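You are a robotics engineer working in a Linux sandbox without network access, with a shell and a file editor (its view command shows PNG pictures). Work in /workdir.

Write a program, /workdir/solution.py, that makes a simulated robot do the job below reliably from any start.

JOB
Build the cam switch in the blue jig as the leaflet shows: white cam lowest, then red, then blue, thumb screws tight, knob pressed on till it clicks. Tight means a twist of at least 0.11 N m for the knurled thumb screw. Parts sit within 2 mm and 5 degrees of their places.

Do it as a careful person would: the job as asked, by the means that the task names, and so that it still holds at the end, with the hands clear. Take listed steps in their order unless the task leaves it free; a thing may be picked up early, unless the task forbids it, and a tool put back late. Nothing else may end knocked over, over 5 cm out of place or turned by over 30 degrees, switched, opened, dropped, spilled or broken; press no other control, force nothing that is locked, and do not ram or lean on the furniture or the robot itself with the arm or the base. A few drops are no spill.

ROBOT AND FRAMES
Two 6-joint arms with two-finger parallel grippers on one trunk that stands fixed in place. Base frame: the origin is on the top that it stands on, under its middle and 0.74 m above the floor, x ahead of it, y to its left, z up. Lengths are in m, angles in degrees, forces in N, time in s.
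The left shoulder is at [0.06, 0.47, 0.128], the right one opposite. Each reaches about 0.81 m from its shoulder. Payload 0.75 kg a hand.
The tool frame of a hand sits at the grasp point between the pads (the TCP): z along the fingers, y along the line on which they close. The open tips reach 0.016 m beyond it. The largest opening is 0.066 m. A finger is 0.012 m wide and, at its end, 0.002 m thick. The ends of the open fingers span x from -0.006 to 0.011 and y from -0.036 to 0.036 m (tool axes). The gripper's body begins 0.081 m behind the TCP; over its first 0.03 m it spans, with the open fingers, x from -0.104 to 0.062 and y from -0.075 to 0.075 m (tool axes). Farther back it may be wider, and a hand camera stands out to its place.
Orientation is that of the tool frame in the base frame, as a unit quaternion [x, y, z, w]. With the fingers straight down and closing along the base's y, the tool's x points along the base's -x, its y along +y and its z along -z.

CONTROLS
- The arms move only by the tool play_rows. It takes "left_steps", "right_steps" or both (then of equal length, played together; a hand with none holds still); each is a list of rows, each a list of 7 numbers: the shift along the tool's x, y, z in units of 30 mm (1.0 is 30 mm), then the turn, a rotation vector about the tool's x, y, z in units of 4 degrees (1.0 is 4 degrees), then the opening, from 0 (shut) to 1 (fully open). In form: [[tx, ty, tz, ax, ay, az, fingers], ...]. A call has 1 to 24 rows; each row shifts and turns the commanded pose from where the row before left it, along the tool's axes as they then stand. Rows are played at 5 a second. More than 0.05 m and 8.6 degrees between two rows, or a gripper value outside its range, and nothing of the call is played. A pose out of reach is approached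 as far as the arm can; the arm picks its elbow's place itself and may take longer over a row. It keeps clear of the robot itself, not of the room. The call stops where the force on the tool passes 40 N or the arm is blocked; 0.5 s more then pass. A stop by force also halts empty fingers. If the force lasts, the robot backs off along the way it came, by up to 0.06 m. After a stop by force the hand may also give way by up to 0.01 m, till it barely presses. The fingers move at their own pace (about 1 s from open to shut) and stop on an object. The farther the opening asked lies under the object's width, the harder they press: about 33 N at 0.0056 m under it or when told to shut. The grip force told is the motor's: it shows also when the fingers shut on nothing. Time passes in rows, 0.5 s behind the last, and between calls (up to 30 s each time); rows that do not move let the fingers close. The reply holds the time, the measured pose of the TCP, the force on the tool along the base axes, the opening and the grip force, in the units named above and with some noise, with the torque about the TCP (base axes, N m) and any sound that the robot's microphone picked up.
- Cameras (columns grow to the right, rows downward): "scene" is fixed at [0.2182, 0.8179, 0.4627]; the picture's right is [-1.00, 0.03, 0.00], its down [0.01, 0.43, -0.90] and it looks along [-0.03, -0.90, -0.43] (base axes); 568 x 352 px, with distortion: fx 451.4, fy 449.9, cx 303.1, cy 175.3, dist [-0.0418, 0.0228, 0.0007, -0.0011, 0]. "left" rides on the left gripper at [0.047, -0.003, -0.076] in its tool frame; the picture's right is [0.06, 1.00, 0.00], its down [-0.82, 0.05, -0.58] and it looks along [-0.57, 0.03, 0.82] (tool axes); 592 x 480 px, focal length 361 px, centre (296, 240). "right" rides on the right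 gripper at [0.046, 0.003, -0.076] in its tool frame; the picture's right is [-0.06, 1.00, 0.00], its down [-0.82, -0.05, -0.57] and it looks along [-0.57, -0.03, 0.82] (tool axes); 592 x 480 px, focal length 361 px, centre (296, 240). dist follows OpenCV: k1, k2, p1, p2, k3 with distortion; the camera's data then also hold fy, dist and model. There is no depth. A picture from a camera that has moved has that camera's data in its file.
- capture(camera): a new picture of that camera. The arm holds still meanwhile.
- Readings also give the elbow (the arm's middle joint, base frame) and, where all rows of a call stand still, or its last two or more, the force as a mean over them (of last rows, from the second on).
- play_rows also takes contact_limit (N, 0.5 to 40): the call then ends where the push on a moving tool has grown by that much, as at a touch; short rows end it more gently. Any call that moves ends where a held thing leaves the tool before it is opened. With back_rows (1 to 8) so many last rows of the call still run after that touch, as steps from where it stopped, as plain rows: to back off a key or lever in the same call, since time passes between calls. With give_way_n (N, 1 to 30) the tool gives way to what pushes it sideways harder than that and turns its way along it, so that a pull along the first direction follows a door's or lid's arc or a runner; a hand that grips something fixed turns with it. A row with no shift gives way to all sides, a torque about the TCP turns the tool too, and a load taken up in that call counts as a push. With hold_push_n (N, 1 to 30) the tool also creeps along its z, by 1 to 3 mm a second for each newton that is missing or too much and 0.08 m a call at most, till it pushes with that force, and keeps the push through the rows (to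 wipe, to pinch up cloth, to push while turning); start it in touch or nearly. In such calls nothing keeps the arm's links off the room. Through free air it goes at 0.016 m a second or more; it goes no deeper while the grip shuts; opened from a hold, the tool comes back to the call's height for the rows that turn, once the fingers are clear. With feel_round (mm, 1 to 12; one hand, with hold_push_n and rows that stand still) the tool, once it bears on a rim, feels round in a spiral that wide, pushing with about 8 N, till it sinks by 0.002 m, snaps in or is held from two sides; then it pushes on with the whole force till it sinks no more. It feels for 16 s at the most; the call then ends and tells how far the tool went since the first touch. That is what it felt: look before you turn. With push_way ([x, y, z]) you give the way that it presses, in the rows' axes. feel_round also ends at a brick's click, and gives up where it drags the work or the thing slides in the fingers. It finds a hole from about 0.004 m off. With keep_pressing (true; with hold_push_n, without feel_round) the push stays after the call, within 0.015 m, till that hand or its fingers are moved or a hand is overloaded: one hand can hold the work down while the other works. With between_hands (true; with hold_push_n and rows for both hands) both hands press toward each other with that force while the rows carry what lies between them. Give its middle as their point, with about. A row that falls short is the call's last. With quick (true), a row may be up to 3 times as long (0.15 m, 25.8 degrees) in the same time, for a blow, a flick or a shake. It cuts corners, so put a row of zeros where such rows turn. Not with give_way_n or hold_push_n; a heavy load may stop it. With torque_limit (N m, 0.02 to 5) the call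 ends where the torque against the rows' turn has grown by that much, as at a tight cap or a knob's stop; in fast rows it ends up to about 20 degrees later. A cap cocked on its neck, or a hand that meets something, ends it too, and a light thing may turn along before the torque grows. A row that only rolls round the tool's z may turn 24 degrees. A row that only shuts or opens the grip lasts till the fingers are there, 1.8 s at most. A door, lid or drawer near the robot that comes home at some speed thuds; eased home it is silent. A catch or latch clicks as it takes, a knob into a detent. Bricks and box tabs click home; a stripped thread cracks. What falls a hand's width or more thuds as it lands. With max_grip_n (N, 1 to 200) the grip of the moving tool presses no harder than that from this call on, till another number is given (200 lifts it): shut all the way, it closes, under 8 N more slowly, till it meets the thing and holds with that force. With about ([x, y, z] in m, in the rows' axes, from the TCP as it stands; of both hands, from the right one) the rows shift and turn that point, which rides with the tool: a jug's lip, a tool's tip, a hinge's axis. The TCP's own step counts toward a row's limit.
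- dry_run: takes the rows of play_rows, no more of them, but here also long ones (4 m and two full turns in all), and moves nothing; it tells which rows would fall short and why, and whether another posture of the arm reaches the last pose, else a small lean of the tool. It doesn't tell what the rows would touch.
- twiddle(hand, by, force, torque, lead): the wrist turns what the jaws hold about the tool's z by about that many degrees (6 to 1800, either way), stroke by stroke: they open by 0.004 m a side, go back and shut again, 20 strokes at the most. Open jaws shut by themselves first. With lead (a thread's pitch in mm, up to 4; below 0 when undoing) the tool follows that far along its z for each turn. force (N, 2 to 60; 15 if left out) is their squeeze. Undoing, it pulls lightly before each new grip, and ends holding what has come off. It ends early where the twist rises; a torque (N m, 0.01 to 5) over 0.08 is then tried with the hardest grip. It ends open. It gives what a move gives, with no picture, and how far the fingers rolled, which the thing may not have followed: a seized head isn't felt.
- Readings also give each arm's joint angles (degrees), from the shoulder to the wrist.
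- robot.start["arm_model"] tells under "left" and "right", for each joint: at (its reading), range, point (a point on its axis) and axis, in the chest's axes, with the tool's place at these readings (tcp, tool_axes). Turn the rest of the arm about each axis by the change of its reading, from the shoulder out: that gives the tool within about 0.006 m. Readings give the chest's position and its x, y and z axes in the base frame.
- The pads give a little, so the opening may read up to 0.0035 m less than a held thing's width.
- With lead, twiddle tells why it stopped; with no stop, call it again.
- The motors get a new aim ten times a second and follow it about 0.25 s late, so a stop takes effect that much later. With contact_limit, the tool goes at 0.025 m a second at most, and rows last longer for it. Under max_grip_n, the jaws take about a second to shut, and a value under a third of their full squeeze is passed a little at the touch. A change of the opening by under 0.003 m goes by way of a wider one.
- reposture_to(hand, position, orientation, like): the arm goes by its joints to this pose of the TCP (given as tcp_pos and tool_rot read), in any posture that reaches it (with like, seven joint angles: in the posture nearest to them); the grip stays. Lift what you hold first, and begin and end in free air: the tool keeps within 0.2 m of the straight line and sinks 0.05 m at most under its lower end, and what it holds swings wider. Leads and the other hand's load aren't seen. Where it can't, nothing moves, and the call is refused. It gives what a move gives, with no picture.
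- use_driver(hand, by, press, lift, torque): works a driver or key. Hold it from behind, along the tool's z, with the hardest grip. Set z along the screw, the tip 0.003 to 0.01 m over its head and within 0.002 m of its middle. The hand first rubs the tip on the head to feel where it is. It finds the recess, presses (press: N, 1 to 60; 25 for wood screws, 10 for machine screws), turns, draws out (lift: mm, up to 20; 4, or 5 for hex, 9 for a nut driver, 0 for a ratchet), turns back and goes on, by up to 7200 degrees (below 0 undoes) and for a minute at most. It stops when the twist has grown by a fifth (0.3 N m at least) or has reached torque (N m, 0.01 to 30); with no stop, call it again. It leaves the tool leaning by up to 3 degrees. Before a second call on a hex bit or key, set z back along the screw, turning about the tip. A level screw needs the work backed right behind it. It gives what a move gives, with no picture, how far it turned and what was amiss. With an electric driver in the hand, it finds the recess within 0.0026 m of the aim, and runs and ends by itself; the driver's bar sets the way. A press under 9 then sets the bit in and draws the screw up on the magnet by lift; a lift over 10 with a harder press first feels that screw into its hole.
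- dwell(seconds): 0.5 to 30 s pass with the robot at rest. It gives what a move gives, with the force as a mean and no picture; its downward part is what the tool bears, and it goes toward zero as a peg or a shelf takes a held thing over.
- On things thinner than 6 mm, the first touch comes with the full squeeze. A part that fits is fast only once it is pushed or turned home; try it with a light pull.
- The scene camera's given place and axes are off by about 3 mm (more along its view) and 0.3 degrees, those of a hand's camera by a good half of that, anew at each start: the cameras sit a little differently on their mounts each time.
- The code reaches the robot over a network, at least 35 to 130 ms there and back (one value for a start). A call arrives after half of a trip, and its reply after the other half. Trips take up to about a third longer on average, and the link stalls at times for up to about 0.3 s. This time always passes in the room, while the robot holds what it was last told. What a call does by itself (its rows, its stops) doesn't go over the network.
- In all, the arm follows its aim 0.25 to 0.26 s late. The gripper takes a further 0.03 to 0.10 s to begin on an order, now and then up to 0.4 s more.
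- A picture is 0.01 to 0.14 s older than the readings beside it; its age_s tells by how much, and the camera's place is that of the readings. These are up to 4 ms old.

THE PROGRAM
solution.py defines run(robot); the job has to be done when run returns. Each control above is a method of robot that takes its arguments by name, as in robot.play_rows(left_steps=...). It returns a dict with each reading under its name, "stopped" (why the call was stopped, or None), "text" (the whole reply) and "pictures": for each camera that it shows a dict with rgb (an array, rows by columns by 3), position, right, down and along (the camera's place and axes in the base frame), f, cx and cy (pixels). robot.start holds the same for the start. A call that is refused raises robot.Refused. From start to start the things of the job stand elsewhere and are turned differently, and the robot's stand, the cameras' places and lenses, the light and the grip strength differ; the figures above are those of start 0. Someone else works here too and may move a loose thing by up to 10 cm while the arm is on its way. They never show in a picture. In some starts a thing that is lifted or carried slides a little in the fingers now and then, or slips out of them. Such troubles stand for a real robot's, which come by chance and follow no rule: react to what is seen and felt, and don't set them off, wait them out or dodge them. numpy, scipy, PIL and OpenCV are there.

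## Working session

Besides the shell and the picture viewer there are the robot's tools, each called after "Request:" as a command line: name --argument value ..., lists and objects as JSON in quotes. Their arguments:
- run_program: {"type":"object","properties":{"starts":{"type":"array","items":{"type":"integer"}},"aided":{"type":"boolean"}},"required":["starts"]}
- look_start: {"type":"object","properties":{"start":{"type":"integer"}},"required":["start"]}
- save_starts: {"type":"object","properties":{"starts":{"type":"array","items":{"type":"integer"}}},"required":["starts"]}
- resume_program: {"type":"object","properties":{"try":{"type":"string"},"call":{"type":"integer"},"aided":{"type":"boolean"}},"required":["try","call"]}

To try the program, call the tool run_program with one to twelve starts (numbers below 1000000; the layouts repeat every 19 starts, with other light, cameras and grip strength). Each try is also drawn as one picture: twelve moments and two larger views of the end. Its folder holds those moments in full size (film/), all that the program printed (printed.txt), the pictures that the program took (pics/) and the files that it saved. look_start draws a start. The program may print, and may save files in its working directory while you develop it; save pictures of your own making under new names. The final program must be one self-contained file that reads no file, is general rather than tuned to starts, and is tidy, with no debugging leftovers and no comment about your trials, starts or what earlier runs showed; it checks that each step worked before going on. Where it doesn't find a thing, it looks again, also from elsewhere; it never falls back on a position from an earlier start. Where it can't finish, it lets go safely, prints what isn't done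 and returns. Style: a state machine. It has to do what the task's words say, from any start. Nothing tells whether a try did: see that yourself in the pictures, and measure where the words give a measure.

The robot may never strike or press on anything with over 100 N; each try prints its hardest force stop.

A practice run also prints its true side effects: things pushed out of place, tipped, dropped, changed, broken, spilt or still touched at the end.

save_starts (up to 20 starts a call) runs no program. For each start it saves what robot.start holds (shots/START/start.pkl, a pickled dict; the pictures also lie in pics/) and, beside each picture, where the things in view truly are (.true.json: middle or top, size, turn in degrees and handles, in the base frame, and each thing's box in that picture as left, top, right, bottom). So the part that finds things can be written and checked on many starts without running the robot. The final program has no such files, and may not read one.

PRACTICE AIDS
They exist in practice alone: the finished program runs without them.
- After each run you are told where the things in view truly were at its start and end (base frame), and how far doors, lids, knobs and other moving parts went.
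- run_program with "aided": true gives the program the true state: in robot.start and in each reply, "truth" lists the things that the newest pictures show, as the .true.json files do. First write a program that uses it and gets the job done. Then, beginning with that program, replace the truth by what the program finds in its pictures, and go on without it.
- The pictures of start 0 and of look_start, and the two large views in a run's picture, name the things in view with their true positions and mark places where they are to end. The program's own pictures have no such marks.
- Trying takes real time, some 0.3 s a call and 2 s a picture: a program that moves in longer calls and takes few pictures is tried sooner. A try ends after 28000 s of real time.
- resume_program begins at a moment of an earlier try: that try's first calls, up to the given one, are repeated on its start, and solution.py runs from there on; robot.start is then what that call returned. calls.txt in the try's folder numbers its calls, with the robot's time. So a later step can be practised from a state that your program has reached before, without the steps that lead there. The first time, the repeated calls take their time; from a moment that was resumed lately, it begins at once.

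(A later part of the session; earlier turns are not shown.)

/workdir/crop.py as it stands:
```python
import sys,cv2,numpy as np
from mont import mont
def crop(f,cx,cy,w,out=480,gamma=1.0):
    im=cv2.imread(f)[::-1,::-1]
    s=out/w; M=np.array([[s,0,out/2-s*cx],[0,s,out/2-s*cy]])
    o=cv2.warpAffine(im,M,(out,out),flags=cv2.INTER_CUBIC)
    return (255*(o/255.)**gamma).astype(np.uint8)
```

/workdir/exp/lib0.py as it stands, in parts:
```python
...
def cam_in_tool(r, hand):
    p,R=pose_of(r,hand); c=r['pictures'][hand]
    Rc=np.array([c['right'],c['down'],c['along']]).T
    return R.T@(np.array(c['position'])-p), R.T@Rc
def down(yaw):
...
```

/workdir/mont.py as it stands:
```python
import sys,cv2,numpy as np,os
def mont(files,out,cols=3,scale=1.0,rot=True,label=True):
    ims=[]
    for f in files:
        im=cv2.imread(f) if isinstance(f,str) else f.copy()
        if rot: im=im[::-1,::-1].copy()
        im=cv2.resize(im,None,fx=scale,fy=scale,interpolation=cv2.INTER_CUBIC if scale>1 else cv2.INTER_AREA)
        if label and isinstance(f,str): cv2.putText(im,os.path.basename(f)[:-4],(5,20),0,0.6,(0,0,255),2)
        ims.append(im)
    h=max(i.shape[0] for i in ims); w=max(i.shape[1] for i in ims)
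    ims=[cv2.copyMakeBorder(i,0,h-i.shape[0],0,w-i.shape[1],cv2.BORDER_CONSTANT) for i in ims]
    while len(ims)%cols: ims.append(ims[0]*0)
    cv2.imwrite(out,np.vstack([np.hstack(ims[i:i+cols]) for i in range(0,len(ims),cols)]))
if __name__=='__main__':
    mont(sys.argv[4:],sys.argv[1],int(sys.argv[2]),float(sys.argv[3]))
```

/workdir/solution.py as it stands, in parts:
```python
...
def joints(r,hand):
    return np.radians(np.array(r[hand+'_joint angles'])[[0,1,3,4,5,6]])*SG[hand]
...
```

View /workdir/v/a.png

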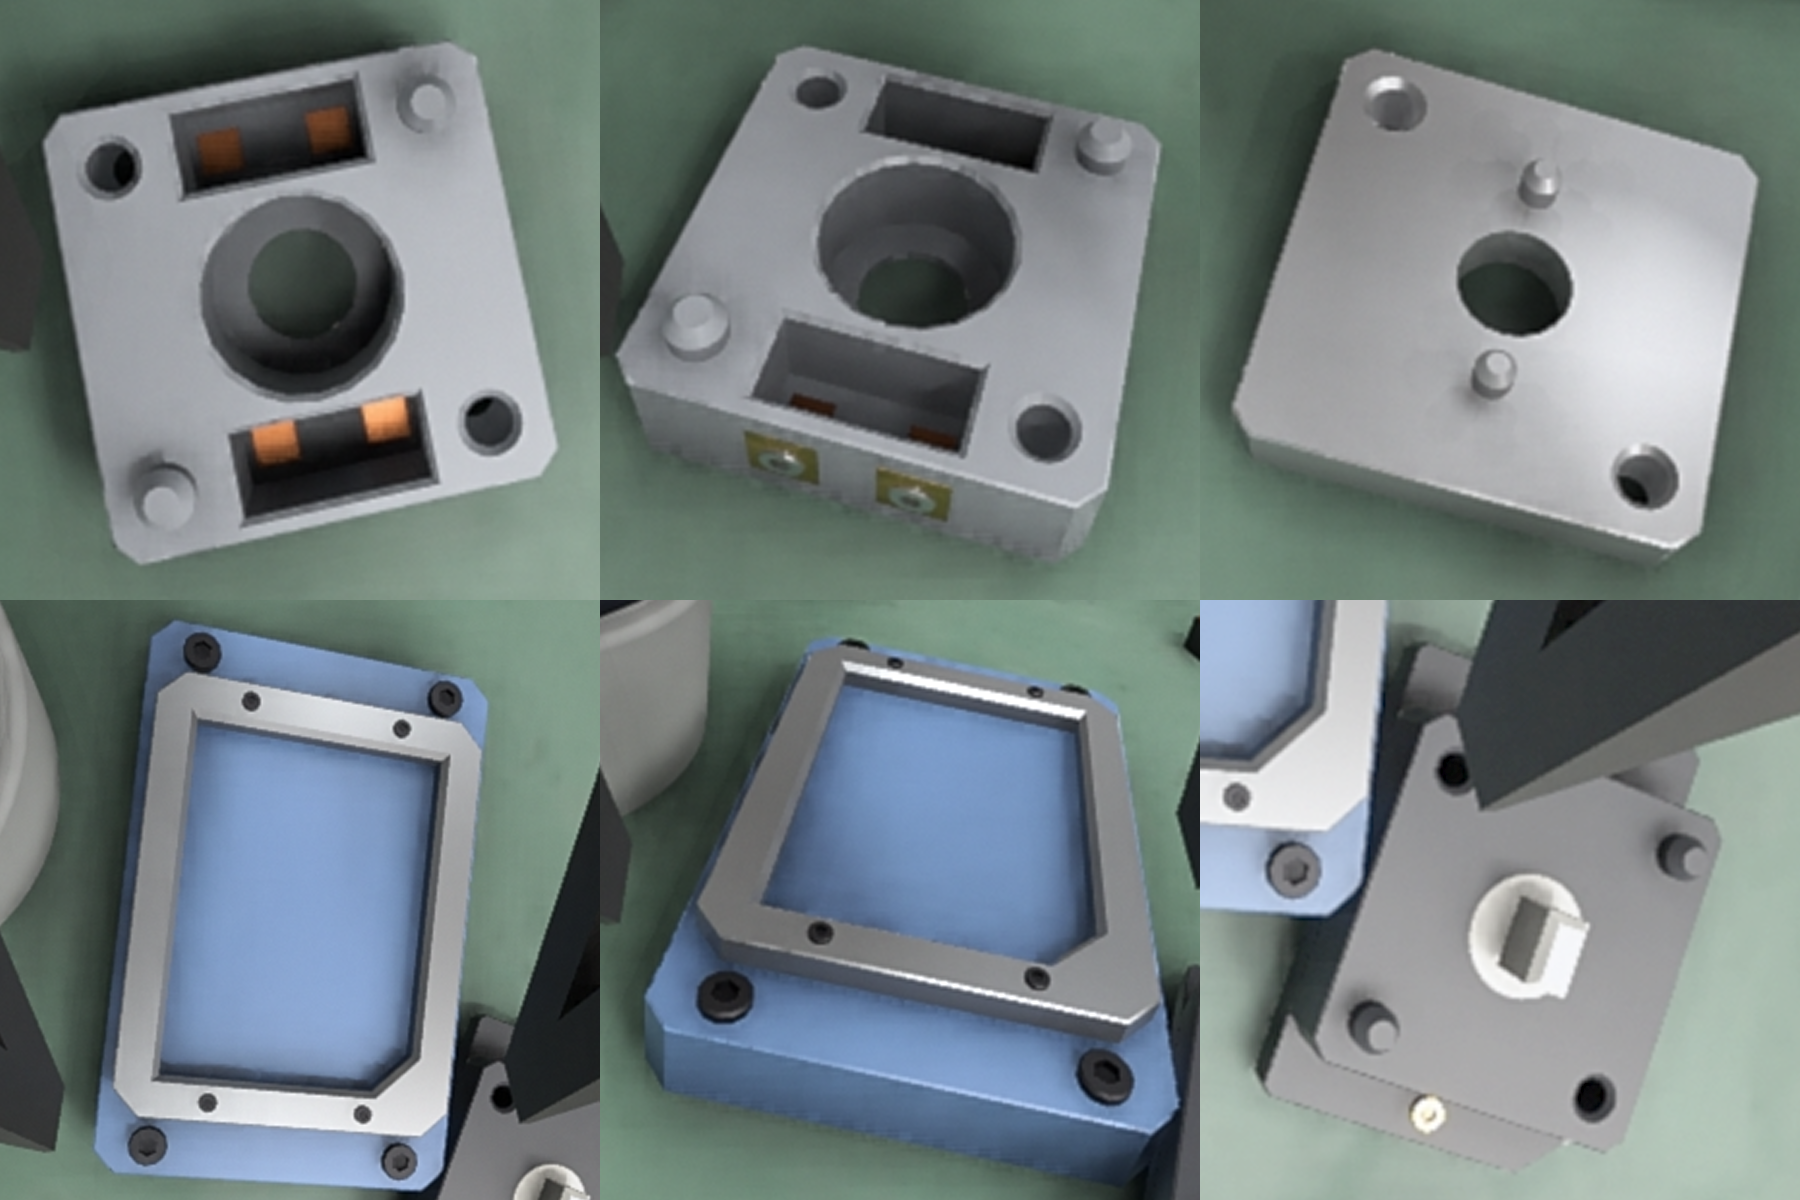

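View /workdir/v/b.png

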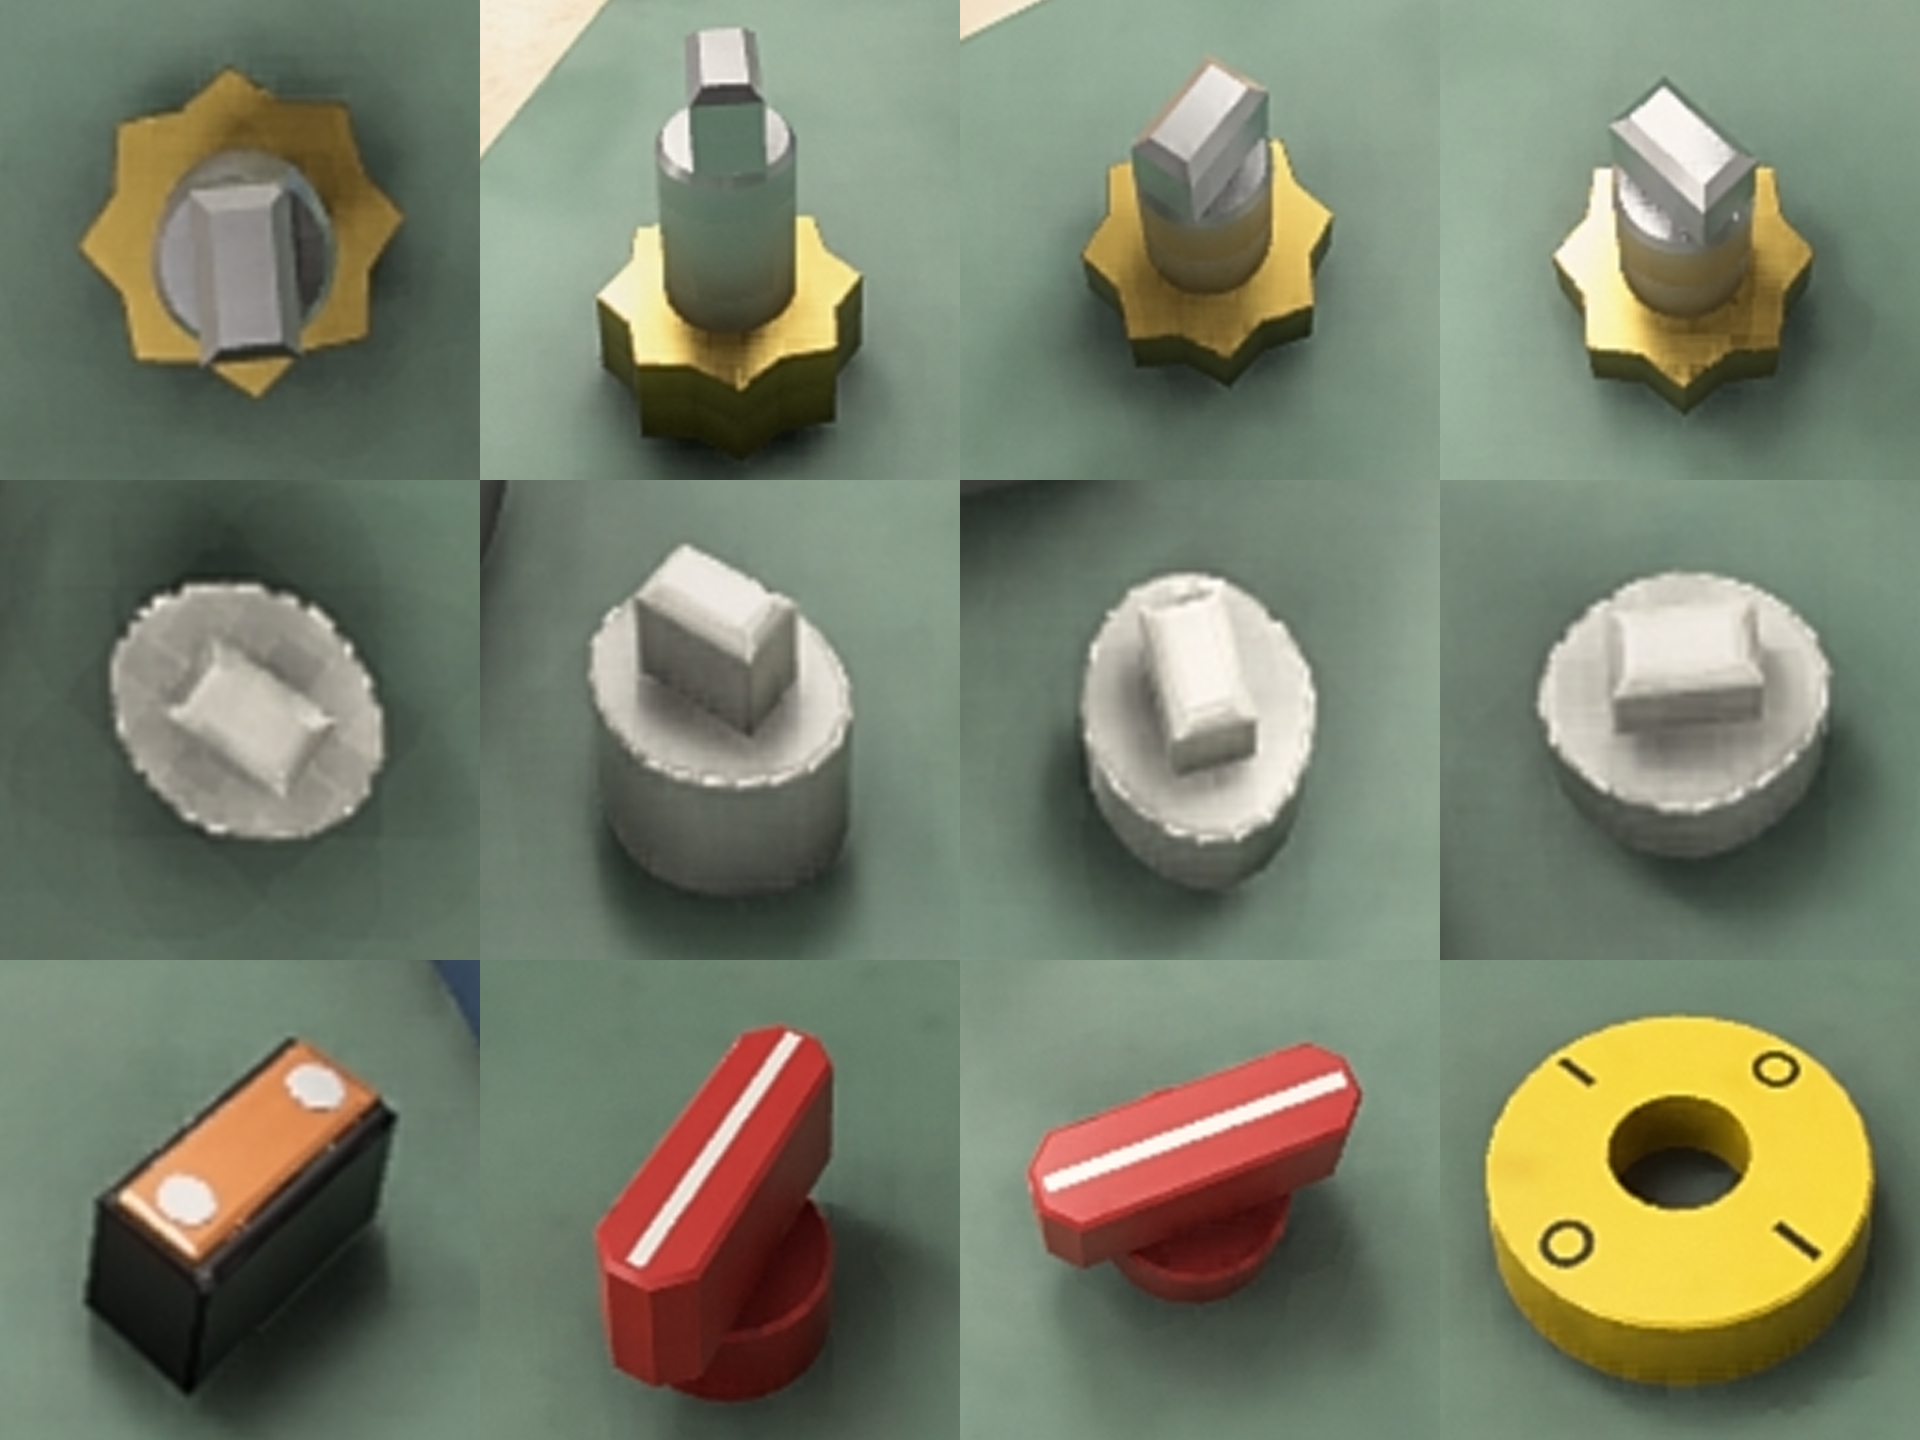

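```bash
cd /workdir
mkdir -p src; cat > src/geom.py <<'EOF'
import cv2
import numpy as np
from scipy.spatial.transform import Rotation

# ---------------------------------------------------------------- poses (mm, 4 x 4)


def pose(position=(0, 0, 0), rotation=None):
    matrix = np.eye(4)
    matrix[:3, 3] = position
    if rotation is not None:
        matrix[:3, :3] = rotation
    return matrix


def rotation_of(vector):
    return cv2.Rodrigues(np.asarray(vector, float))[0]


def vector_of(rotation):
    return Rotation.from_matrix(rotation).as_rotvec()


def upright(position, yaw=0.0):
    return pose(position, rotation_of((0, 0, yaw)))


def inverse(matrix):
    back = matrix[:3, :3].T
    return pose(-back @ matrix[:3, 3], back)


def carry(matrix, points):
    return np.asarray(points, float) @ matrix[:3, :3].T + matrix[:3, 3]


def nudged(matrix, step):
    """The pose shifted and turned along its own axes."""
    return matrix @ pose(step[:3], rotation_of(step[3:]))


def gap(start, end):
    """The shift and turn from one pose to another, along the first one's axes."""
    between = inverse(start) @ end
    return np.r_[between[:3, 3], vector_of(between[:3, :3])]


def yaw_of(matrix):
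    return np.arctan2(matrix[1, 0], matrix[0, 0])


def wrap(angle, period=2 * np.pi):
    return (angle + period / 2) % period - period / 2


def unit(vectors):
    return vectors / np.maximum(np.linalg.norm(vectors, axis=-1, keepdims=True), 1e-12)


# ---------------------------------------------------------------- shapes


def box(half_x, half_y, cut=0.0):
    """A rectangle's outline; its corners may be cut, each by its own length."""
    corners = []
    for k, (sx, sy) in enumerate(((1, 1), (-1, 1), (-1, -1), (1, -1))):
        length = np.broadcast_to(cut, 4)[k]
        ends = [(sx * half_x, sy * (half_y - length)), (sx * (half_x - length), sy * half_y)]
        corners += ends[::sx * sy] if length else ends[:1]
    return np.array(corners, float)


def oval(a, b=None, turn=0.0):
    angles = np.arange(24) * np.pi / 12
    points = np.c_[a * np.cos(angles), (b or a) * np.sin(angles)]
    return points @ rotation_of((0, 0, np.radians(turn)))[:2, :2].T


class Block:
    """An outline swept through levels of (height, inset): a solid, a hole or, with one level, a mark."""

    def __init__(self, outline, levels, at=(0, 0), hole=False, faint=(), core=None):
        along = unit(np.roll(outline, -1, 0) - outline)
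        inward = np.c_[-along[:, 1], along[:, 0]]
        before = np.roll(inward, 1, 0)
        mitre = (inward + before) / (1 + (inward * before).sum(1))[:, None]
        self.rings = np.array([np.c_[outline + at + inset * mitre, np.full(len(outline), z)] for z, inset in levels])
        self.hole, self.faint, self.round = hole, faint, len(outline) >= 24
        rise = self.rings[1:] - self.rings[:-1]
        self.normals = unit(np.cross(np.c_[along, np.zeros(len(along))], rise))
        self.core = core

    def edges(self):
        """Rows of start, end, the two faces' normals, and whether it shows only as an outline."""
        up = np.tile([0.0, 0.0, 1.0], (self.rings.shape[1], 1))
        walls = list(-self.normals if self.hole else self.normals)
        faces = [up] + walls + [up] if self.hole or not walls else [-up] + walls + [up]
        rows = []
        for k, ring in enumerate(self.rings):
            if k not in self.faint:
                rows.append(np.c_[ring, np.roll(ring, -1, 0), faces[k], faces[k + 1], np.zeros(len(ring))])
        for k, wall in enumerate(walls):
            if self.rings[k + 1, 0, 2] - self.rings[k, 0, 2] > 2.5 and not (self.hole and self.round):
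                rows.append(np.c_[self.rings[k], self.rings[k + 1], wall, np.roll(wall, 1, 0),
                                  np.full(len(wall), self.round)])
        return np.vstack(rows) if rows else np.zeros((0, 13))

    def volumes(self):
        """Convex pieces, each as the planes that bound it."""
        if self.core is not None:
            return self.core.volumes()

        def piece(first, last):
            normals = self.normals[first:last].reshape(-1, 3)
            offsets = (normals * self.rings[first:last].reshape(-1, 3)).sum(1)
            caps = [[0, 0, -1, -self.rings[first, 0, 2]], [0, 0, 1, self.rings[last, 0, 2]]]
            return np.vstack([np.c_[normals, offsets], caps])

        count = len(self.normals)
        return [piece(k, k + 1) for k in range(count)] if self.hole else [piece(0, count)][:count]


def passage(planes, origins, rays, margin):
    """Where along each ray a convex piece begins and ends."""
    slope = rays @ planes[:, :3].T
    room = planes[:, 3] + margin - origins @ planes[:, :3].T
    slope[np.abs(slope) < 1e-9] = 1e-9
    cut = room / slope
    return np.where(slope < 0, cut, 0.0).max(1), np.where(slope > 0, cut, 1.0).min(1)


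class Shape:
    """A part's blocks, with points along its edges."""

    def __init__(self, blocks, spacing=1.5, counts=None):
        self.solids = [v for b in blocks if not b.hole for v in b.volumes()]
        self.holes = [v for b in blocks if b.hole for v in b.volumes()]
        corners = np.vstack([b.rings.reshape(-1, 3) for b in blocks])
        self.low, self.high = corners.min(0), corners.max(0)
        self.bounds = np.c_[np.vstack([np.eye(3), -np.eye(3)]), np.r_[self.high, -self.low]]
        edges = np.vstack([b.edges() for b in blocks])
        lengths = np.linalg.norm(edges[:, 3:6] - edges[:, :3], axis=1)
        self.counts = np.maximum(1, np.round(lengths / spacing)).astype(int) if counts is None else counts
        share = np.concatenate([(np.arange(n) + 0.5) / n for n in self.counts])[:, None]
        rows = np.repeat(edges, self.counts, 0)
        self.points = rows[:, :3] * (1 - share) + rows[:, 3:6] * share
        self.tangents = unit(rows[:, 3:6] - rows[:, :3])
        self.weights = np.repeat(np.minimum(1, lengths / self.counts / spacing), self.counts)
        self.faces = rows[:, 6:12].reshape(-1, 2, 3)
        self.limb = rows[:, 12] > 0

    def hides(self, points, eye):
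        """Which points it hides from the eye (both in its own frame)."""
        hidden = np.zeros(len(points), bool)
        begin, end = passage(self.bounds, points, eye - points, 0.0)
        near = np.flatnonzero(begin < end)
        origins, rays = points[near], eye - points[near]
        voids = [passage(planes, origins, rays, 0.08) for planes in self.holes]
        for planes in self.solids:
            begin, end = passage(planes, origins, rays, -0.04)
            for _ in range(3):
                for first, last in voids:
                    begin = np.where((first <= begin) & (last > begin), last, begin)
            hidden[near[begin < end]] = True
        return hidden

    def facing(self, eye):
        """The numbers of the edge points that show toward the eye."""
        cosines = np.einsum('nkj,nj->nk', self.faces, unit(eye - self.points))
        front = np.flatnonzero(np.where(self.limb, cosines.prod(1) < 0, cosines.max(1) > 0.03))
        return front[~self.hides(self.points[front], eye)]
EOF
cat > src/track.py <<'EOF'

# ---------------------------------------------------------------- pictures


class Picture:
    """One camera picture; poses given to it are in the camera's frame."""

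    def __init__(self, data):
        self.rgb = np.ascontiguousarray(data['rgb'][..., :3])
        self.tone = cv2.GaussianBlur(np.sqrt(self.rgb.astype(np.float32) + 8) * 16, (0, 0), 0.6)
        self.focal = float(data['f'])
        self.centre = np.array([data['cx'], data['cy']], float) - 0.5
        self.size = np.array(self.rgb.shape[1::-1])
        axes = np.array([data['right'], data['down'], data['along']], float).T
        self.told = pose(1000 * np.array(data['position'], float), Rotation.from_matrix(axes).as_matrix())
        self.free = np.ones(self.rgb.shape[:2], bool)

    def project(self, points):
        return self.centre + self.focal * points[..., :2] / np.maximum(points[..., 2:], 1.0)

    def rays(self, pixels):
        flat = (np.asarray(pixels, float) - self.centre) / self.focal
        return np.concatenate([flat, np.ones(flat.shape[:-1] + (1,))], -1)

    def shows(self, pixels, border=3):
        inside = ((pixels >= border) & (pixels < self.size - border - 1)).all(-1)
        index = np.clip(np.round(pixels), 0, self.size - 1).astype(int)
        return inside & self.free[index[..., 1], index[..., 0]]

    def sample(self, image, pixels):
        grid = np.ascontiguousarray(pixels.reshape(len(pixels), -1, 2), np.float32)
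        values = cv2.remap(image, grid, None, cv2.INTER_LINEAR, borderMode=cv2.BORDER_REPLICATE)
        return values.reshape(pixels.shape[:-1] + image.shape[2:])

    def crossings(self, pixels, normals, reach):
        """Offsets and strengths of the changes of colour along each normal."""
        steps = np.arange(-reach - 1.5, reach + 1.6, 0.5)
        sideways = normals[:, ::-1] * (-1, 1)
        grid = (pixels[:, None, None] + steps[:, None, None] * normals[:, None, None]
                + np.array([-1.2, 0, 1.2])[:, None] * sideways[:, None, None])
        profile = self.sample(self.tone, grid).mean(2)
        slope = np.sqrt(((profile[:, 3:] - profile[:, :-3]) ** 2).mean(2)) / 1.5
        left, middle, right = slope[:, :-2], slope[:, 1:-1], slope[:, 2:]
        peak = (middle >= left) & (middle > right) & (middle > 1.5)
        offsets = steps[1:-4] + 0.75 + 0.25 * (left - right) / np.minimum(left - 2 * middle + right, -1e-6) * peak
        strengths = np.where(peak, middle, 0.0)
        best = np.argsort(-strengths, 1)[:, :4]
        return np.take_along_axis(offsets, best, 1), np.take_along_axis(strengths, best, 1)


def visible_edges(picture, members, place, blockers=()):
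    """Points, tangents and weights of the edges in view of a group of (shape, pose in the group)."""
    found = []
    placed = [(shape, place @ own) for shape, own in members]
    for (shape, own), (_, seen) in zip(members, placed):
        index = shape.facing(inverse(seen)[:3, 3])
        points = carry(seen, shape.points[index])
        keep = picture.shows(picture.project(points)) & (points[:, 2] > 10)
        index, points = index[keep], points[keep]
        for other, there in placed + list(blockers):
            if there is not seen and len(index):
                back = inverse(there)
                keep = ~other.hides(carry(back, points), back[:3, 3])
                index, points = index[keep], points[keep]
        found.append(np.c_[carry(own, shape.points[index]), shape.tangents[index] @ own[:3, :3].T,
                           shape.weights[index]])
    found = np.vstack(found)
    return found[:, :3], found[:, 3:6], found[:, 6]


def edge_normals(picture, place, points, tangents):
    pixels = picture.project(carry(place, points))
    along = picture.project(carry(place, points + 0.1 * tangents)) - pixels
    return pixels, unit(along)[:, ::-1] * (-1, 1)


def edge_jacobian(picture, place, points, normals):
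    """How far each edge point moves along its normal for a nudge of the pose."""
    seen = carry(place, points)
    depth = seen[:, 2:]
    pull = np.c_[normals, -(normals * seen[:, :2]).sum(1, keepdims=True) / depth] * picture.focal / depth
    pull = pull @ place[:3, :3]
    return np.c_[pull, np.cross(points, pull)]


class Fit:
    """A pose found in a picture, how sure it is, and the share of the expected edges that were there."""

    def __init__(self, place, information, score, count):
        self.place, self.information, self.score, self.count = place, information, score, count


def fit_edges(picture, members, guess, spread, blockers=(), reaches=(8, 4, 2), start=None):
    """Moves a guessed pose till the group's edges lie on the picture's; spread is how far it may be off."""
    prior = np.diag(1 / np.square(spread)) if np.ndim(spread) == 1 else spread
    place, information, score = guess if start is None else start, prior, 0.0
    for stage, reach in enumerate(reaches):
        if stage in (0, len(reaches) - 1):
            points, tangents, weights = visible_edges(picture, members, place, blockers)
        if len(points) < 8:
            return Fit(place, prior, 0.0, 0)
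        pixels, normals = edge_normals(picture, place, points, tangents)
        offsets, strengths = picture.crossings(pixels, normals, reach)
        clear = strengths / (strengths + 6)
        for width in np.geomspace(reach / 1.5, max(0.5, reach / 4), 5):
            moved = ((picture.project(carry(place, points)) - pixels) * normals).sum(1)
            misses = offsets - moved[:, None]
            liking = clear * np.exp(-0.5 * (misses / width) ** 2)
            total = liking.sum(1)
            miss = (liking * misses).sum(1) / (total + 1e-9)
            trust = weights * total / (total + 0.15) / max(1.0, width) ** 2
            jacobian = edge_jacobian(picture, place, points, normals)
            information = jacobian.T @ (jacobian * trust[:, None]) + prior
            place = nudged(place, np.linalg.solve(information, jacobian.T @ (trust * miss) - prior @ gap(guess, place)))
        hit = (np.minimum(1, strengths / 5) * np.exp(-0.5 * (misses / 0.8) ** 2)).max(1)
        score = float(hit @ weights / weights.sum())
    return Fit(place, information, score, float(weights.sum()))
EOF
cat > pmodels.py <<'EOF'
exec(open('/workdir/src/geom.py').read()); exec(open('/workdir/src/track.py').read())
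DIAG=((1,1),(-1,-1)); ANTI=((1,-1),(-1,1))
def pins(P,z): return [Block(oval(P['pr']),[(z,0),(z+P['ph1'],0),(z+P['ph'],P['pc'])],at=(sx*P['px'],sy*P['py'])) for sx,sy in ANTI]
def sholes(P,z,z0=0): return [Block(oval(P['hr']),[(z0,0),(z-P['hc'],0),(z,-P['hc'])],at=(sx*P['hx'],sy*P['hy']),hole=True,faint=(0,)) for sx,sy in DIAG]
def tang(P,z,top): return Block(box(P['tx'],P['ty']),[(z,0),(top-P['tz'],0),(top,P['tc'])])
def deck(P):
    z=P['z']; c=P['c']
    return [Block(box(29,29,P['cut']),[(0,0),(z-c,0),(z,c)])]+pins(P,z)+sholes(P,z)+[
      Block(oval(P['br']),[(P['bz'],0),(z-P['bc'],0),(z,-P['bc'])],hole=True),
      Block(oval(P['b2']),[(0,0),(P['bz'],0)],hole=True,faint=(0,))]+[
      Block(box(P['kx'],P['ky']),[(P['kz'],0),(z-P['kc'],0),(z,-P['kc'])],at=(s*P['k0'],0),hole=True) for s in (1,-1)]
def housing(P):
    z=P['z']; c=P['c']
    return [Block(box(29,29,P['cut']),[(0,0),(z-c,0),(z,c)])]+pins(P,z)+sholes(P,z)+[
      Block(oval(P['br']),[(P['bz'],0),(z-P['bc'],0),(z,-P['bc'])],hole=True),
      Block(oval(P['b2']),[(0,0),(P['bz'],0)],hole=True,faint=(0,))]+[
      Block(box(P['kx'],P['ky']),[(z,0)],at=(s*P['k0'],0)) for s in (1,-1)]
def plate(P):
    z=P['z']; c=P['c']
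    return [Block(box(29,29,P['cut']),[(0,0),(z-c,0),(z,c)])]+sholes(P,z)+[
      Block(oval(P['br']),[(0,0),(z,0)],hole=True)]+[
      Block(oval(P['pr']),[(z,0),(z+P['ph1'],0),(z+P['ph'],P['pc'])],at=(s*P['px'],0)) for s in (1,-1)]
def foot(P):
    z=P['z']; c=P['c']; f=P['fcut']
    return [Block(box(40,29,(f,f,P['key'],f)),[(0,0),(P['fz'],0)]),Block(box(P['bx'],P['by'],P['cut']),[(P['fz'],0),(z-c,0),(z,c)])]+pins(P,z)+sholes(P,z)+[
      Block(oval(P['ur']),[(z,0),(P['uz'],0)]),tang(P,P['uz'],P['top'])]+[Block(oval(P['gr']),[(P['gz'],0)],at=(s*P['gx'],0)) for s in (1,-1)]
def jig(P):
    z=P['z']; t=P['t']
    return [Block(box(P['X'],P['Y'],P['cut']),[(0,0),(z,0)]),Block(box(P['fx'],P['fy'],P['fcut']),[(z,0),(t,0)]),
      Block(box(P['ix'],P['iy'],(0,0,P['key'],0)),[(z,0),(t-P['ic'],0),(t,-P['ic'])],hole=True)]+[
      Block(oval(P['br']),[(z,0),(z+P['bh'],0)],at=(sx*P['bx'],sy*P['by'])) for sx,sy in DIAG+ANTI]+[
      Block(oval(P['sr']),[(t,0)],at=(sx*P['sx'],sy*P['sy'])) for sx,sy in DIAG+ANTI]
def cam(P):
    z=P['z']
    return [Block(oval(P['a'],P['b'],P['turn']),[(0,0),(z,0)]),tang(P,z,P['top'])]
def bridge(P):
    return [Block(box(P['x'],P['y']),[(0,0),(P['z'],0)]),Block(box(P['cx'],P['cy']),[(P['cz'],0)])]+[Block(oval(P['r']),[(P['rz'],0)],at=(0,s*P['ry'])) for s in (1,-1)]
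def starline(a,b):
    an=np.arange(16)*np.pi/8; r=np.where(np.arange(16)%2,b,a); return np.c_[r*np.cos(an),r*np.sin(an)]
def star(P):
    z=P['z']
    return [Block(starline(P['a'],P['b']),[(0,0),(z,0)],core=Block(oval(P['b']),[(0,0),(z,0)])),Block(oval(P['r']),[(z,0),(P['sz']-P['sc'],0),(P['sz'],P['sc'])]),tang(P,P['sz'],P['top'])]
def ring(P):
    z=P['z']
    return [Block(oval(P['r']),[(0,0),(z,0)]),Block(oval(P['h']),[(0,0),(z,0)],hole=True)]+[Block(box(P['ix'],P['iy']),[(z,0)],at=(s*P['i0'],0)) for s in (1,-1)]+[Block(oval(r),[(z,0)],at=(0,s*P['o0'])) for s in (1,-1) for r in (P['o1'],P['o2'])]
def knob(P):
    z=P['z']; t=P['top']
    return [Block(oval(P['r']),[(0,0),(z,0)]),Block(box(P['x'],P['y'],P['cut']),[(P['z2'],0),(t-P['c'],0),(t,P['c'])]),Block(box(P['lx'],P['ly']),[(t,0)])]
PIN=dict(pr=3.5,ph1=3,ph=5,pc=1.5,px=21.5,py=21.5); HOL=dict(hr=3.2,hc=0.8,hx=21.5,hy=21.5); TANG=dict(tx=6,ty=3.5,tz=1.5,tc=1.2)
MODELS=dict(
 deck=(deck,dict(z=18,c=0.5,cut=3,br=12.7,bz=4,bc=0.6,b2=8,kx=5.3,ky=12.3,kz=4,kc=0.8,k0=20.5,**PIN,**HOL)),
 housing=(housing,dict(z=14,c=0.5,cut=3,br=14,bz=4,bc=0.6,b2=8,kx=0.8,ky=9,k0=19,**PIN,**HOL)),
 plate=(plate,dict(z=8,c=0.5,cut=3,br=7.5,pr=2.5,ph1=3.5,ph=5.5,pc=1.2,px=13,**HOL)),
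 foot=(foot,dict(z=16,c=0.5,cut=3,fcut=3,key=10,fz=6,bx=29,by=29,ur=9.5,uz=16.5,top=28,gr=2.5,gz=6.5,gx=35,**PIN,**HOL,**TANG)),
 jig=(jig,dict(z=14,t=20,X=64,Y=42,cut=4,fx=51,fy=40,fcut=5,ix=40.5,iy=29.5,key=9,ic=1.5,br=4.5,bh=1.5,bx=57,by=32,sr=2.2,sx=46,sy=18)),
 white=(cam,dict(z=15,a=12,b=9.8,turn=0,top=25,**TANG)),
 red=(cam,dict(z=15,a=12,b=9.8,turn=60,top=25,**TANG)),
 blue=(cam,dict(z=15,a=12,b=9.8,turn=120,top=25,**TANG)),
 bridge=(bridge,dict(x=5,y=12,z=13,cx=3.5,cy=11,cz=13.6,r=2.3,rz=14,ry=7.5)),
 star=(star,dict(z=9,a=13.5,b=11,r=7,sz=29,sc=0.8,top=39,**TANG)),
 ring=(ring,dict(z=9,r=20.5,h=7.5,ix=2.5,iy=0.5,i0=15,o0=15,o1=2.6,o2=1.7)),
 knob=(knob,dict(z=12,z2=12,top=27,r=12.5,x=6,y=20,cut=3,c=0.8,lx=0.9,ly=18)),
)
import json,os
if os.path.exists('/workdir/params.json'):
    for k,v in json.load(open('/workdir/params.json')).items():
        if k in MODELS: MODELS[k][1].update({a:b for a,b in v.items() if a in MODELS[k][1]})
def shape(n): return Shape(MODELS[n][0](MODELS[n][1]))
def loadpic(f):
    d=json.load(open(f[:-4]+'.json')); d['rgb']=cv2.imread(f)[...,::-1]; return Picture(d)
def overlay(pic,groups,out=480,blockers=(),pad=12,full=False):
    px=[]
    for members,place in groups:
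        p,t,w=visible_edges(pic,members,place,blockers); px.append(pic.project(carry(place,p)))
    allp=np.vstack(px) if sum(map(len,px)) else np.array([[0,0],[592,480.]])
    c=(allp.min(0)+allp.max(0))/2; w=(allp.max(0)-allp.min(0)).max()+2*pad
    if full: c=np.array([296,240.]); w=592
    s=-out/w; M=np.array([[s,0,out/2-s*c[0]],[0,s,out/2-s*c[1]]])
    im=cv2.warpAffine(pic.rgb[...,::-1],M,(out,out),flags=cv2.INTER_CUBIC); im=(255*(im/255.)**0.75).astype(np.uint8)
    for k,p in enumerate(px):
        for q in p*s+M[:,2]: cv2.circle(im,(int(q[0]*16),int(q[1]*16)),14,[(255,0,255),(0,255,255),(0,128,255),(255,255,0),(0,0,255)][k%5],-1,cv2.LINE_AA,4)
    return im
EOF
```

```text
(no output)
```

```bash
cd /workdir; cat > src/kin.py <<'EOF'

# ---------------------------------------------------------------- arm geometry

UPPER_ARM, UPPER_ARM_BEND, FOREARM, HAND = 305.85, np.arctan2(59.55, 300), 300.0, 199.8
JOINT_LOW = np.radians([-172, -100, 14, -172, 8, -172])
JOINT_HIGH = np.radians([172, 68, 175, 172, 123, 172])
X, Y, Z = np.eye(3)


def hanging(position, heading):
    """The tool with its fingers down and its camera looking toward the heading."""
    return pose(position, rotation_of(Z * heading) @ np.diag([-1.0, 1.0, -1.0]))


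def links(shoulder, joints):
    """The tool's pose, and each joint's point and axis."""
    waist = rotation_of(Z * joints[0])
    elbow = shoulder + waist @ rotation_of(Y * (joints[1] + UPPER_ARM_BEND)) @ Z * UPPER_ARM
    forearm = waist @ rotation_of(Y * (joints[1] + joints[2]))
    wrist = elbow + forearm @ Z * FOREARM
    rolled = forearm @ rotation_of(Z * joints[3])
    tool = rolled @ rotation_of(Y * joints[4]) @ rotation_of(Z * joints[5])
    points = np.array([shoulder, shoulder, elbow, wrist, wrist, wrist])
    axes = np.array([Z, waist @ Y, waist @ Y, forearm @ Z, rolled @ Y, tool @ Z])
    return pose(wrist + tool @ Z * HAND, tool), points, axes


def joints_for(shoulder, tool):
    """The joint angles that give this pose with the elbow up, or None beyond the arm's length."""
    wrist = tool[:3, 3] - tool[:3, 2] * HAND - shoulder
    cosine = (wrist @ wrist - UPPER_ARM ** 2 - FOREARM ** 2) / (2 * UPPER_ARM * FOREARM)
    if abs(cosine) > 1:
        return None
    bend = np.arccos(cosine)
    waist = np.arctan2(wrist[1], wrist[0])
    lean = np.arctan2(np.hypot(*wrist[:2]), wrist[2]) - np.arctan2(FOREARM * np.sin(bend), UPPER_ARM + FOREARM * cosine)
    rest = (rotation_of(Z * waist) @ rotation_of(Y * (lean + bend))).T @ tool[:3, :3]
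    return np.array([waist, lean - UPPER_ARM_BEND, bend + UPPER_ARM_BEND, np.arctan2(rest[1, 2], rest[0, 2]),
                     np.arccos(np.clip(rest[2, 2], -1, 1)), np.arctan2(rest[2, 1], -rest[2, 0])])
EOF
cat > exp/lib1.py <<'EOF'
import pickle
LOG=[]
SH={'left':np.array([60,470,128.]),'right':np.array([60,-470,128.])}
SG={'left':np.array([-1,1,1,-1,1,-1.]),'right':np.ones(6)}
def tool_of(r,h): return pose(1000*np.array(r[h+'_tcp_pos']),Rotation.from_quat(r[h+'_tool_rot']).as_matrix())
def q_of(r,h): return np.radians(np.array(r[h+'_joint angles'])[[0,1,3,4,5,6]])*SG[h]
def between(a,b,step=40,turn=8,n=None):
    rv=vector_of(a[:3,:3].T@b[:3,:3])
    if n is None: n=int(max(1,np.ceil(np.linalg.norm(b[:3,3]-a[:3,3])/step),np.ceil(np.degrees(np.linalg.norm(rv))/turn)))
    return [pose(a[:3,3]+(b[:3,3]-a[:3,3])*k/n,a[:3,:3]@rotation_of(rv*k/n)) for k in range(1,n+1)]
def rows_of(a,path,g):
    rows=[]
    for b in path:
        s=gap(a,b); rows.append([float(x) for x in (*(s[:3]/30),*(np.degrees(s[3:])/4),g)]); a=b
    return rows
class Bot:
    def __init__(s,robot):
        s.robot=robot; s.r=robot.start; s.g={'left':1.,'right':1.}; s.cmd={h:tool_of(s.r,h) for h in s.g}
        s.mount={h:inverse(tool_of(s.r,h))@Picture(s.r['pictures'][h]).told for h in s.g if h in s.r['pictures']}
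    def call(s,name,**k):
        r=getattr(s.robot,name)(**k)
        if 'left_tcp_pos' in r: s.r=r
        LOG.append((name,k,r,{h:c.copy() for h,c in s.cmd.items()})); return r
    def ok(s,h,path):
        r=s.robot.dry_run(**{h+'_steps':rows_of(s.cmd[h],path,s.g[h])}); return r
    def play(s,h,path,g=None,**k):
        if g is not None: s.g[h]=g
        for i in range(0,len(path),24):
            rows=rows_of(s.cmd[h],path[i:i+24],s.g[h]); s.cmd[h]=path[i:i+24][-1]
            r=s.call('play_rows',**{h+'_steps':rows},**k)
            if r['stopped'] or any('reach' in k_ for k_ in r):
                print('STOP',r['stopped'],[r[k_] for k_ in r if 'reach' in k_]); s.cmd[h]=tool_of(r,h); return False
        return True
    def goto(s,h,T,g=None,step=40,**k): return s.play(h,between(s.cmd[h],T,step),g,**k)
    def snap(s,h): return s.call('capture',camera=h)
    def save(s): pickle.dump(LOG,open('log.pkl','wb'))
    def view(s,h,c,tilt,yaw,dist):
        t=np.radians(tilt); y=np.radians(yaw)+np.arctan2(c[1]-SH[h][1],c[0]-SH[h][0])
        hd=np.array([np.cos(y),np.sin(y),0]); a=hd*np.sin(t)-Z*np.cos(t); up=hd*np.cos(t)+Z*np.sin(t)
        aim=np.array(c)+up*dist*0.18; rt=np.cross(up,a)
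        return pose(aim-a*dist,np.array([rt,np.cross(a,rt),a]).T)@inverse(s.mount[h])
EOF
cat > exp/e4.py <<'EOF'
def run(robot):
    b=Bot(robot); h='right'
    print(b.ok(h,[hanging((20,-60,60),1.57)]))
    print(b.ok(h,[hanging((200,-200,160),1.0)]))
    b.goto(h,hanging((300,-330,120),0.5))
    b.call('dwell',seconds=0.5)
    for g in (1,0.75,0.5,0.25,0.0):
        b.play(h,[b.cmd[h]],g); b.snap(h)
    b.play(h,[b.cmd[h]],1)
    for c,d in (((296,-182,15),135),((183,-86,20),140),((-22,-256,10),135)):
        for tilt,yaw in ((8,0),(35,-50),(35,50),(58,0)):
            T=b.view(h,c,tilt,yaw,d); q=joints_for(SH[h],T)
            if q is None or (q>JOINT_HIGH).any() or (q<JOINT_LOW).any(): print('skip',c,tilt); continue
            up=b.cmd[h].copy(); up[2,3]=max(up[2,3],100); U=T.copy(); U[2,3]=100
            t=b.ok(h,[up,U,T])['text']
            if 'short by' in t: print('skip',c,tilt,t[:100]); continue
            b.play(h,between(b.cmd[h],up)+between(up,U)+between(U,T)+[T]); b.snap(h)
    T=hanging((150,-40,130),1.4); b.goto(h,T); T=hanging((125,-20,70),1.4); b.goto(h,T)
    q0=joints_for(SH[h],T); st=np.radians([.15,.15,.15,.3,.25,.3])
    seq=list(range(1,9))+list(range(7,-9,-1))+list(range(-7,5))
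    for i,k in enumerate(seq):
        b.play(h,[links(SH[h],q0+st*k*np.array([1,1,-1,1,1,1]))[0]])
        if i%3==1: b.snap(h)
    b.call('dwell',seconds=1); b.call('dwell',seconds=5); b.snap(h)
    b.save()
EOF
cat src/geom.py src/kin.py src/track.py exp/lib1.py exp/e4.py > solution.py
```

```text
(no output)
```

Request:
run_program --starts '[0]' --aided true

```text
start 0: the program ran to its end; ended at 87 s after 104 calls; force stops 0; side effects: none; picture: runs/006_start0/film.png
truly, at the start (base frame, m): switch foot middle [0.183, -0.086, 0.014], turned 89.0 degrees; contact deck middle [0.175, -0.185, 0.012], turned 73.0 degrees; white cam middle [0.254, 0.0, 0.013], turned 81.0 degrees; contact bridge middle [0.204, -0.018, 0.007], turned 70.0 degrees; contact bridge middle [0.262, 0.074, 0.007], turned 55.0 degrees; contact deck middle [0.087, -0.296, 0.012], turned 94.0 degrees; red cam middle [0.303, 0.023, 0.013], turned 92.0 degrees; contact bridge middle [0.199, 0.116, 0.007], turned 118.0 degrees; contact bridge middle [0.186, 0.174, 0.007], turned 83.0 degrees; contact deck middle [0.001, -0.157, 0.012], turned 82.0 degrees; blue cam middle [0.313, 0.126, 0.013], turned -177.0 degrees; contact bridge middle [0.142, 0.166, 0.007], turned 109.0 degrees; contact bridge middle [0.153, 0.248, 0.007], turned 54.0 degrees; detent housing middle [0.296, -0.182, 0.01], turned 75.0 degrees; star wheel middle [0.295, 0.268, 0.02], turned 87.0 degrees; front plate middle [-0.022, -0.256, 0.007], turned 86.0 degrees
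truly, at the end (base frame, m): switch foot middle [0.183, -0.086, 0.014], turned 89.0 degrees; contact deck middle [0.175, -0.185, 0.012], turned 73.0 degrees; white cam middle [0.254, 0.0, 0.013], turned 81.0 degrees; contact bridge middle [0.204, -0.018, 0.007], turned 70.0 degrees; contact bridge middle [0.262, 0.074, 0.007], turned 55.0 degrees; contact deck middle [0.087, -0.296, 0.012], turned 94.0 degrees; red cam middle [0.303, 0.023, 0.013], turned 92.0 degrees; contact bridge middle [0.199, 0.116, 0.007], turned 118.0 degrees; contact bridge middle [0.186, 0.174, 0.007], turned 83.0 degrees; contact deck middle [0.001, -0.157, 0.012], turned 82.0 degrees; blue cam middle [0.313, 0.126, 0.013], turned -177.0 degrees; contact bridge middle [0.142, 0.166, 0.007], turned 109.0 degrees; contact bridge middle [0.153, 0.248, 0.007], turned 54.0 degrees; detent housing middle [0.296, -0.182, 0.01], turned 75.0 degrees; star wheel middle [0.295, 0.268, 0.02], turned 87.0 degrees; front plate middle [-0.022, -0.256, 0.007], turned 86.0 degrees
-0.022, -0.256, 0.007], 'size': [0.058, 0.058, 0.014], 'yaw': 86.0, 'tilt': 0, 'foot_top_z': [0.0, 0.014]}], 'pictures': {}}
{'stopped': None, 'text': 'every row is in reach', 'every row is in reach': '', 'truth': [{'name': 'switch foot', 'centre': [0.183, -0.086, 0.014], 'size': [0.08, 0.058, 0.028], 'yaw': 89.0, 'tilt': 0, 'foot_top_z': [0.0, 0.028]}, {'name': 'contact deck', 'centre': [0.175, -0.185, 0.012], 'size': [0.058, 0.058, 0.023], 'yaw': 73.0, 'tilt': 0, 'foot_top_z': [0.0, 0.023]}, {'name': 'white cam', 'centre': [0.254, 0.0, 0.013], 'size': [0.024, 0.02, 0.025], 'yaw': 81.0, 'tilt': 0, 'foot_top_z': [0.0, 0.025]}, {'name': 'contact bridge', 'centre': [0.204, -0.018, 0.007], 'size': [0.01, 0.024, 0.014], 'yaw': 70.0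, 'tilt': 0, 'foot_top_z': [0.0, 0.014]}, {'name': 'contact bridge', 'centre': [0.262, 0.074, 0.007], 'size': [0.01, 0.024, 0.014], 'yaw': 55.0, 'tilt': 0, 'foot_top_z': [0.0, 0.014]}, {'name': 'contact deck', 'centre': [0.087, -0.296, 0.012], 'size': [0.058, 0.058, 0.023], 'yaw': 94.0, 'tilt': 0, 'foot_top_z': [0.0, 0.023]}, {'name': 'red cam', 'centre': [0.303, 0.023, 0.013], 'size': [0.02, 0.022, 0.025], 'yaw': 92.0, 'tilt': 0, 'foot_top_z': [0.0, 0.025]}, {'name': 'contact bridge', 'centre': [0.199, 0.116, 0.007], 'size': [0.01, 0.024, 0.014], 'yaw': 118.0, 'tilt': 0, 'foot_top_z': [0.0, 0.014]}, {'name': 'contact bridge', 'centre': [0.186, 0.174, 0.007], 'size': [0.01, 0.024, 0.014], 'yaw': 83.0, 'tilt': 0, 'foot_top_z': [0.0, 0.014]}, {'name': 'contact deck', 'centre': [0.001, -0.157, 0.012], 'size': [0.058, 0.058, 0.023], 'yaw': 82.0, 'tilt': 0, 'foot_top_z': [0.0, 0.023]}, {'name': 'blue cam', 'centre': [0.313, 0.126, 0.013], 'size': [0.02, 0.022, 0.025], 'yaw': -177.0, 'tilt': 0, 'foot_top_z': [0.0, 0.025]}, {'name': 'contact bridge', 'centre': [0.142, 0.166, 0.007], 'size': [0.01, 0.024, 0.014], 'yaw': 109.0, 'tilt': 0, 'foot_top_z': [0.0, 0.014]}, {'name': 'contact bridge', 'centre': [0.153, 0.248, 0.007], 'size': [0.01, 0.024, 0.014], 'yaw': 54.0, 'tilt': 0, 'foot_top_z': [0.0, 0.014]}, {'name': 'detent housing', 'centre': [0.296, -0.182, 0.01], 'size': [0.058, 0.058, 0.019], 'yaw': 75.0, 'tilt': 0, 'foot_top_z': [0.0, 0.019]}, {'name': 'star wheel', 'centre': [0.295, 0.268, 0.02], 'size': [0.027, 0.027, 0.039], 'yaw': 87.0, 'tilt': 0, 'foot_top_z': [0.0, 0.039]}, {'name': 'front plate', 'centre': [-0.022, -0.256, 0.007], 'size': [0.058, 0.058, 0.014], 'yaw': 86.0, 'tilt': 0, 'foot_top_z': [0.0, 0.014]}], 'pictures': {}}
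```

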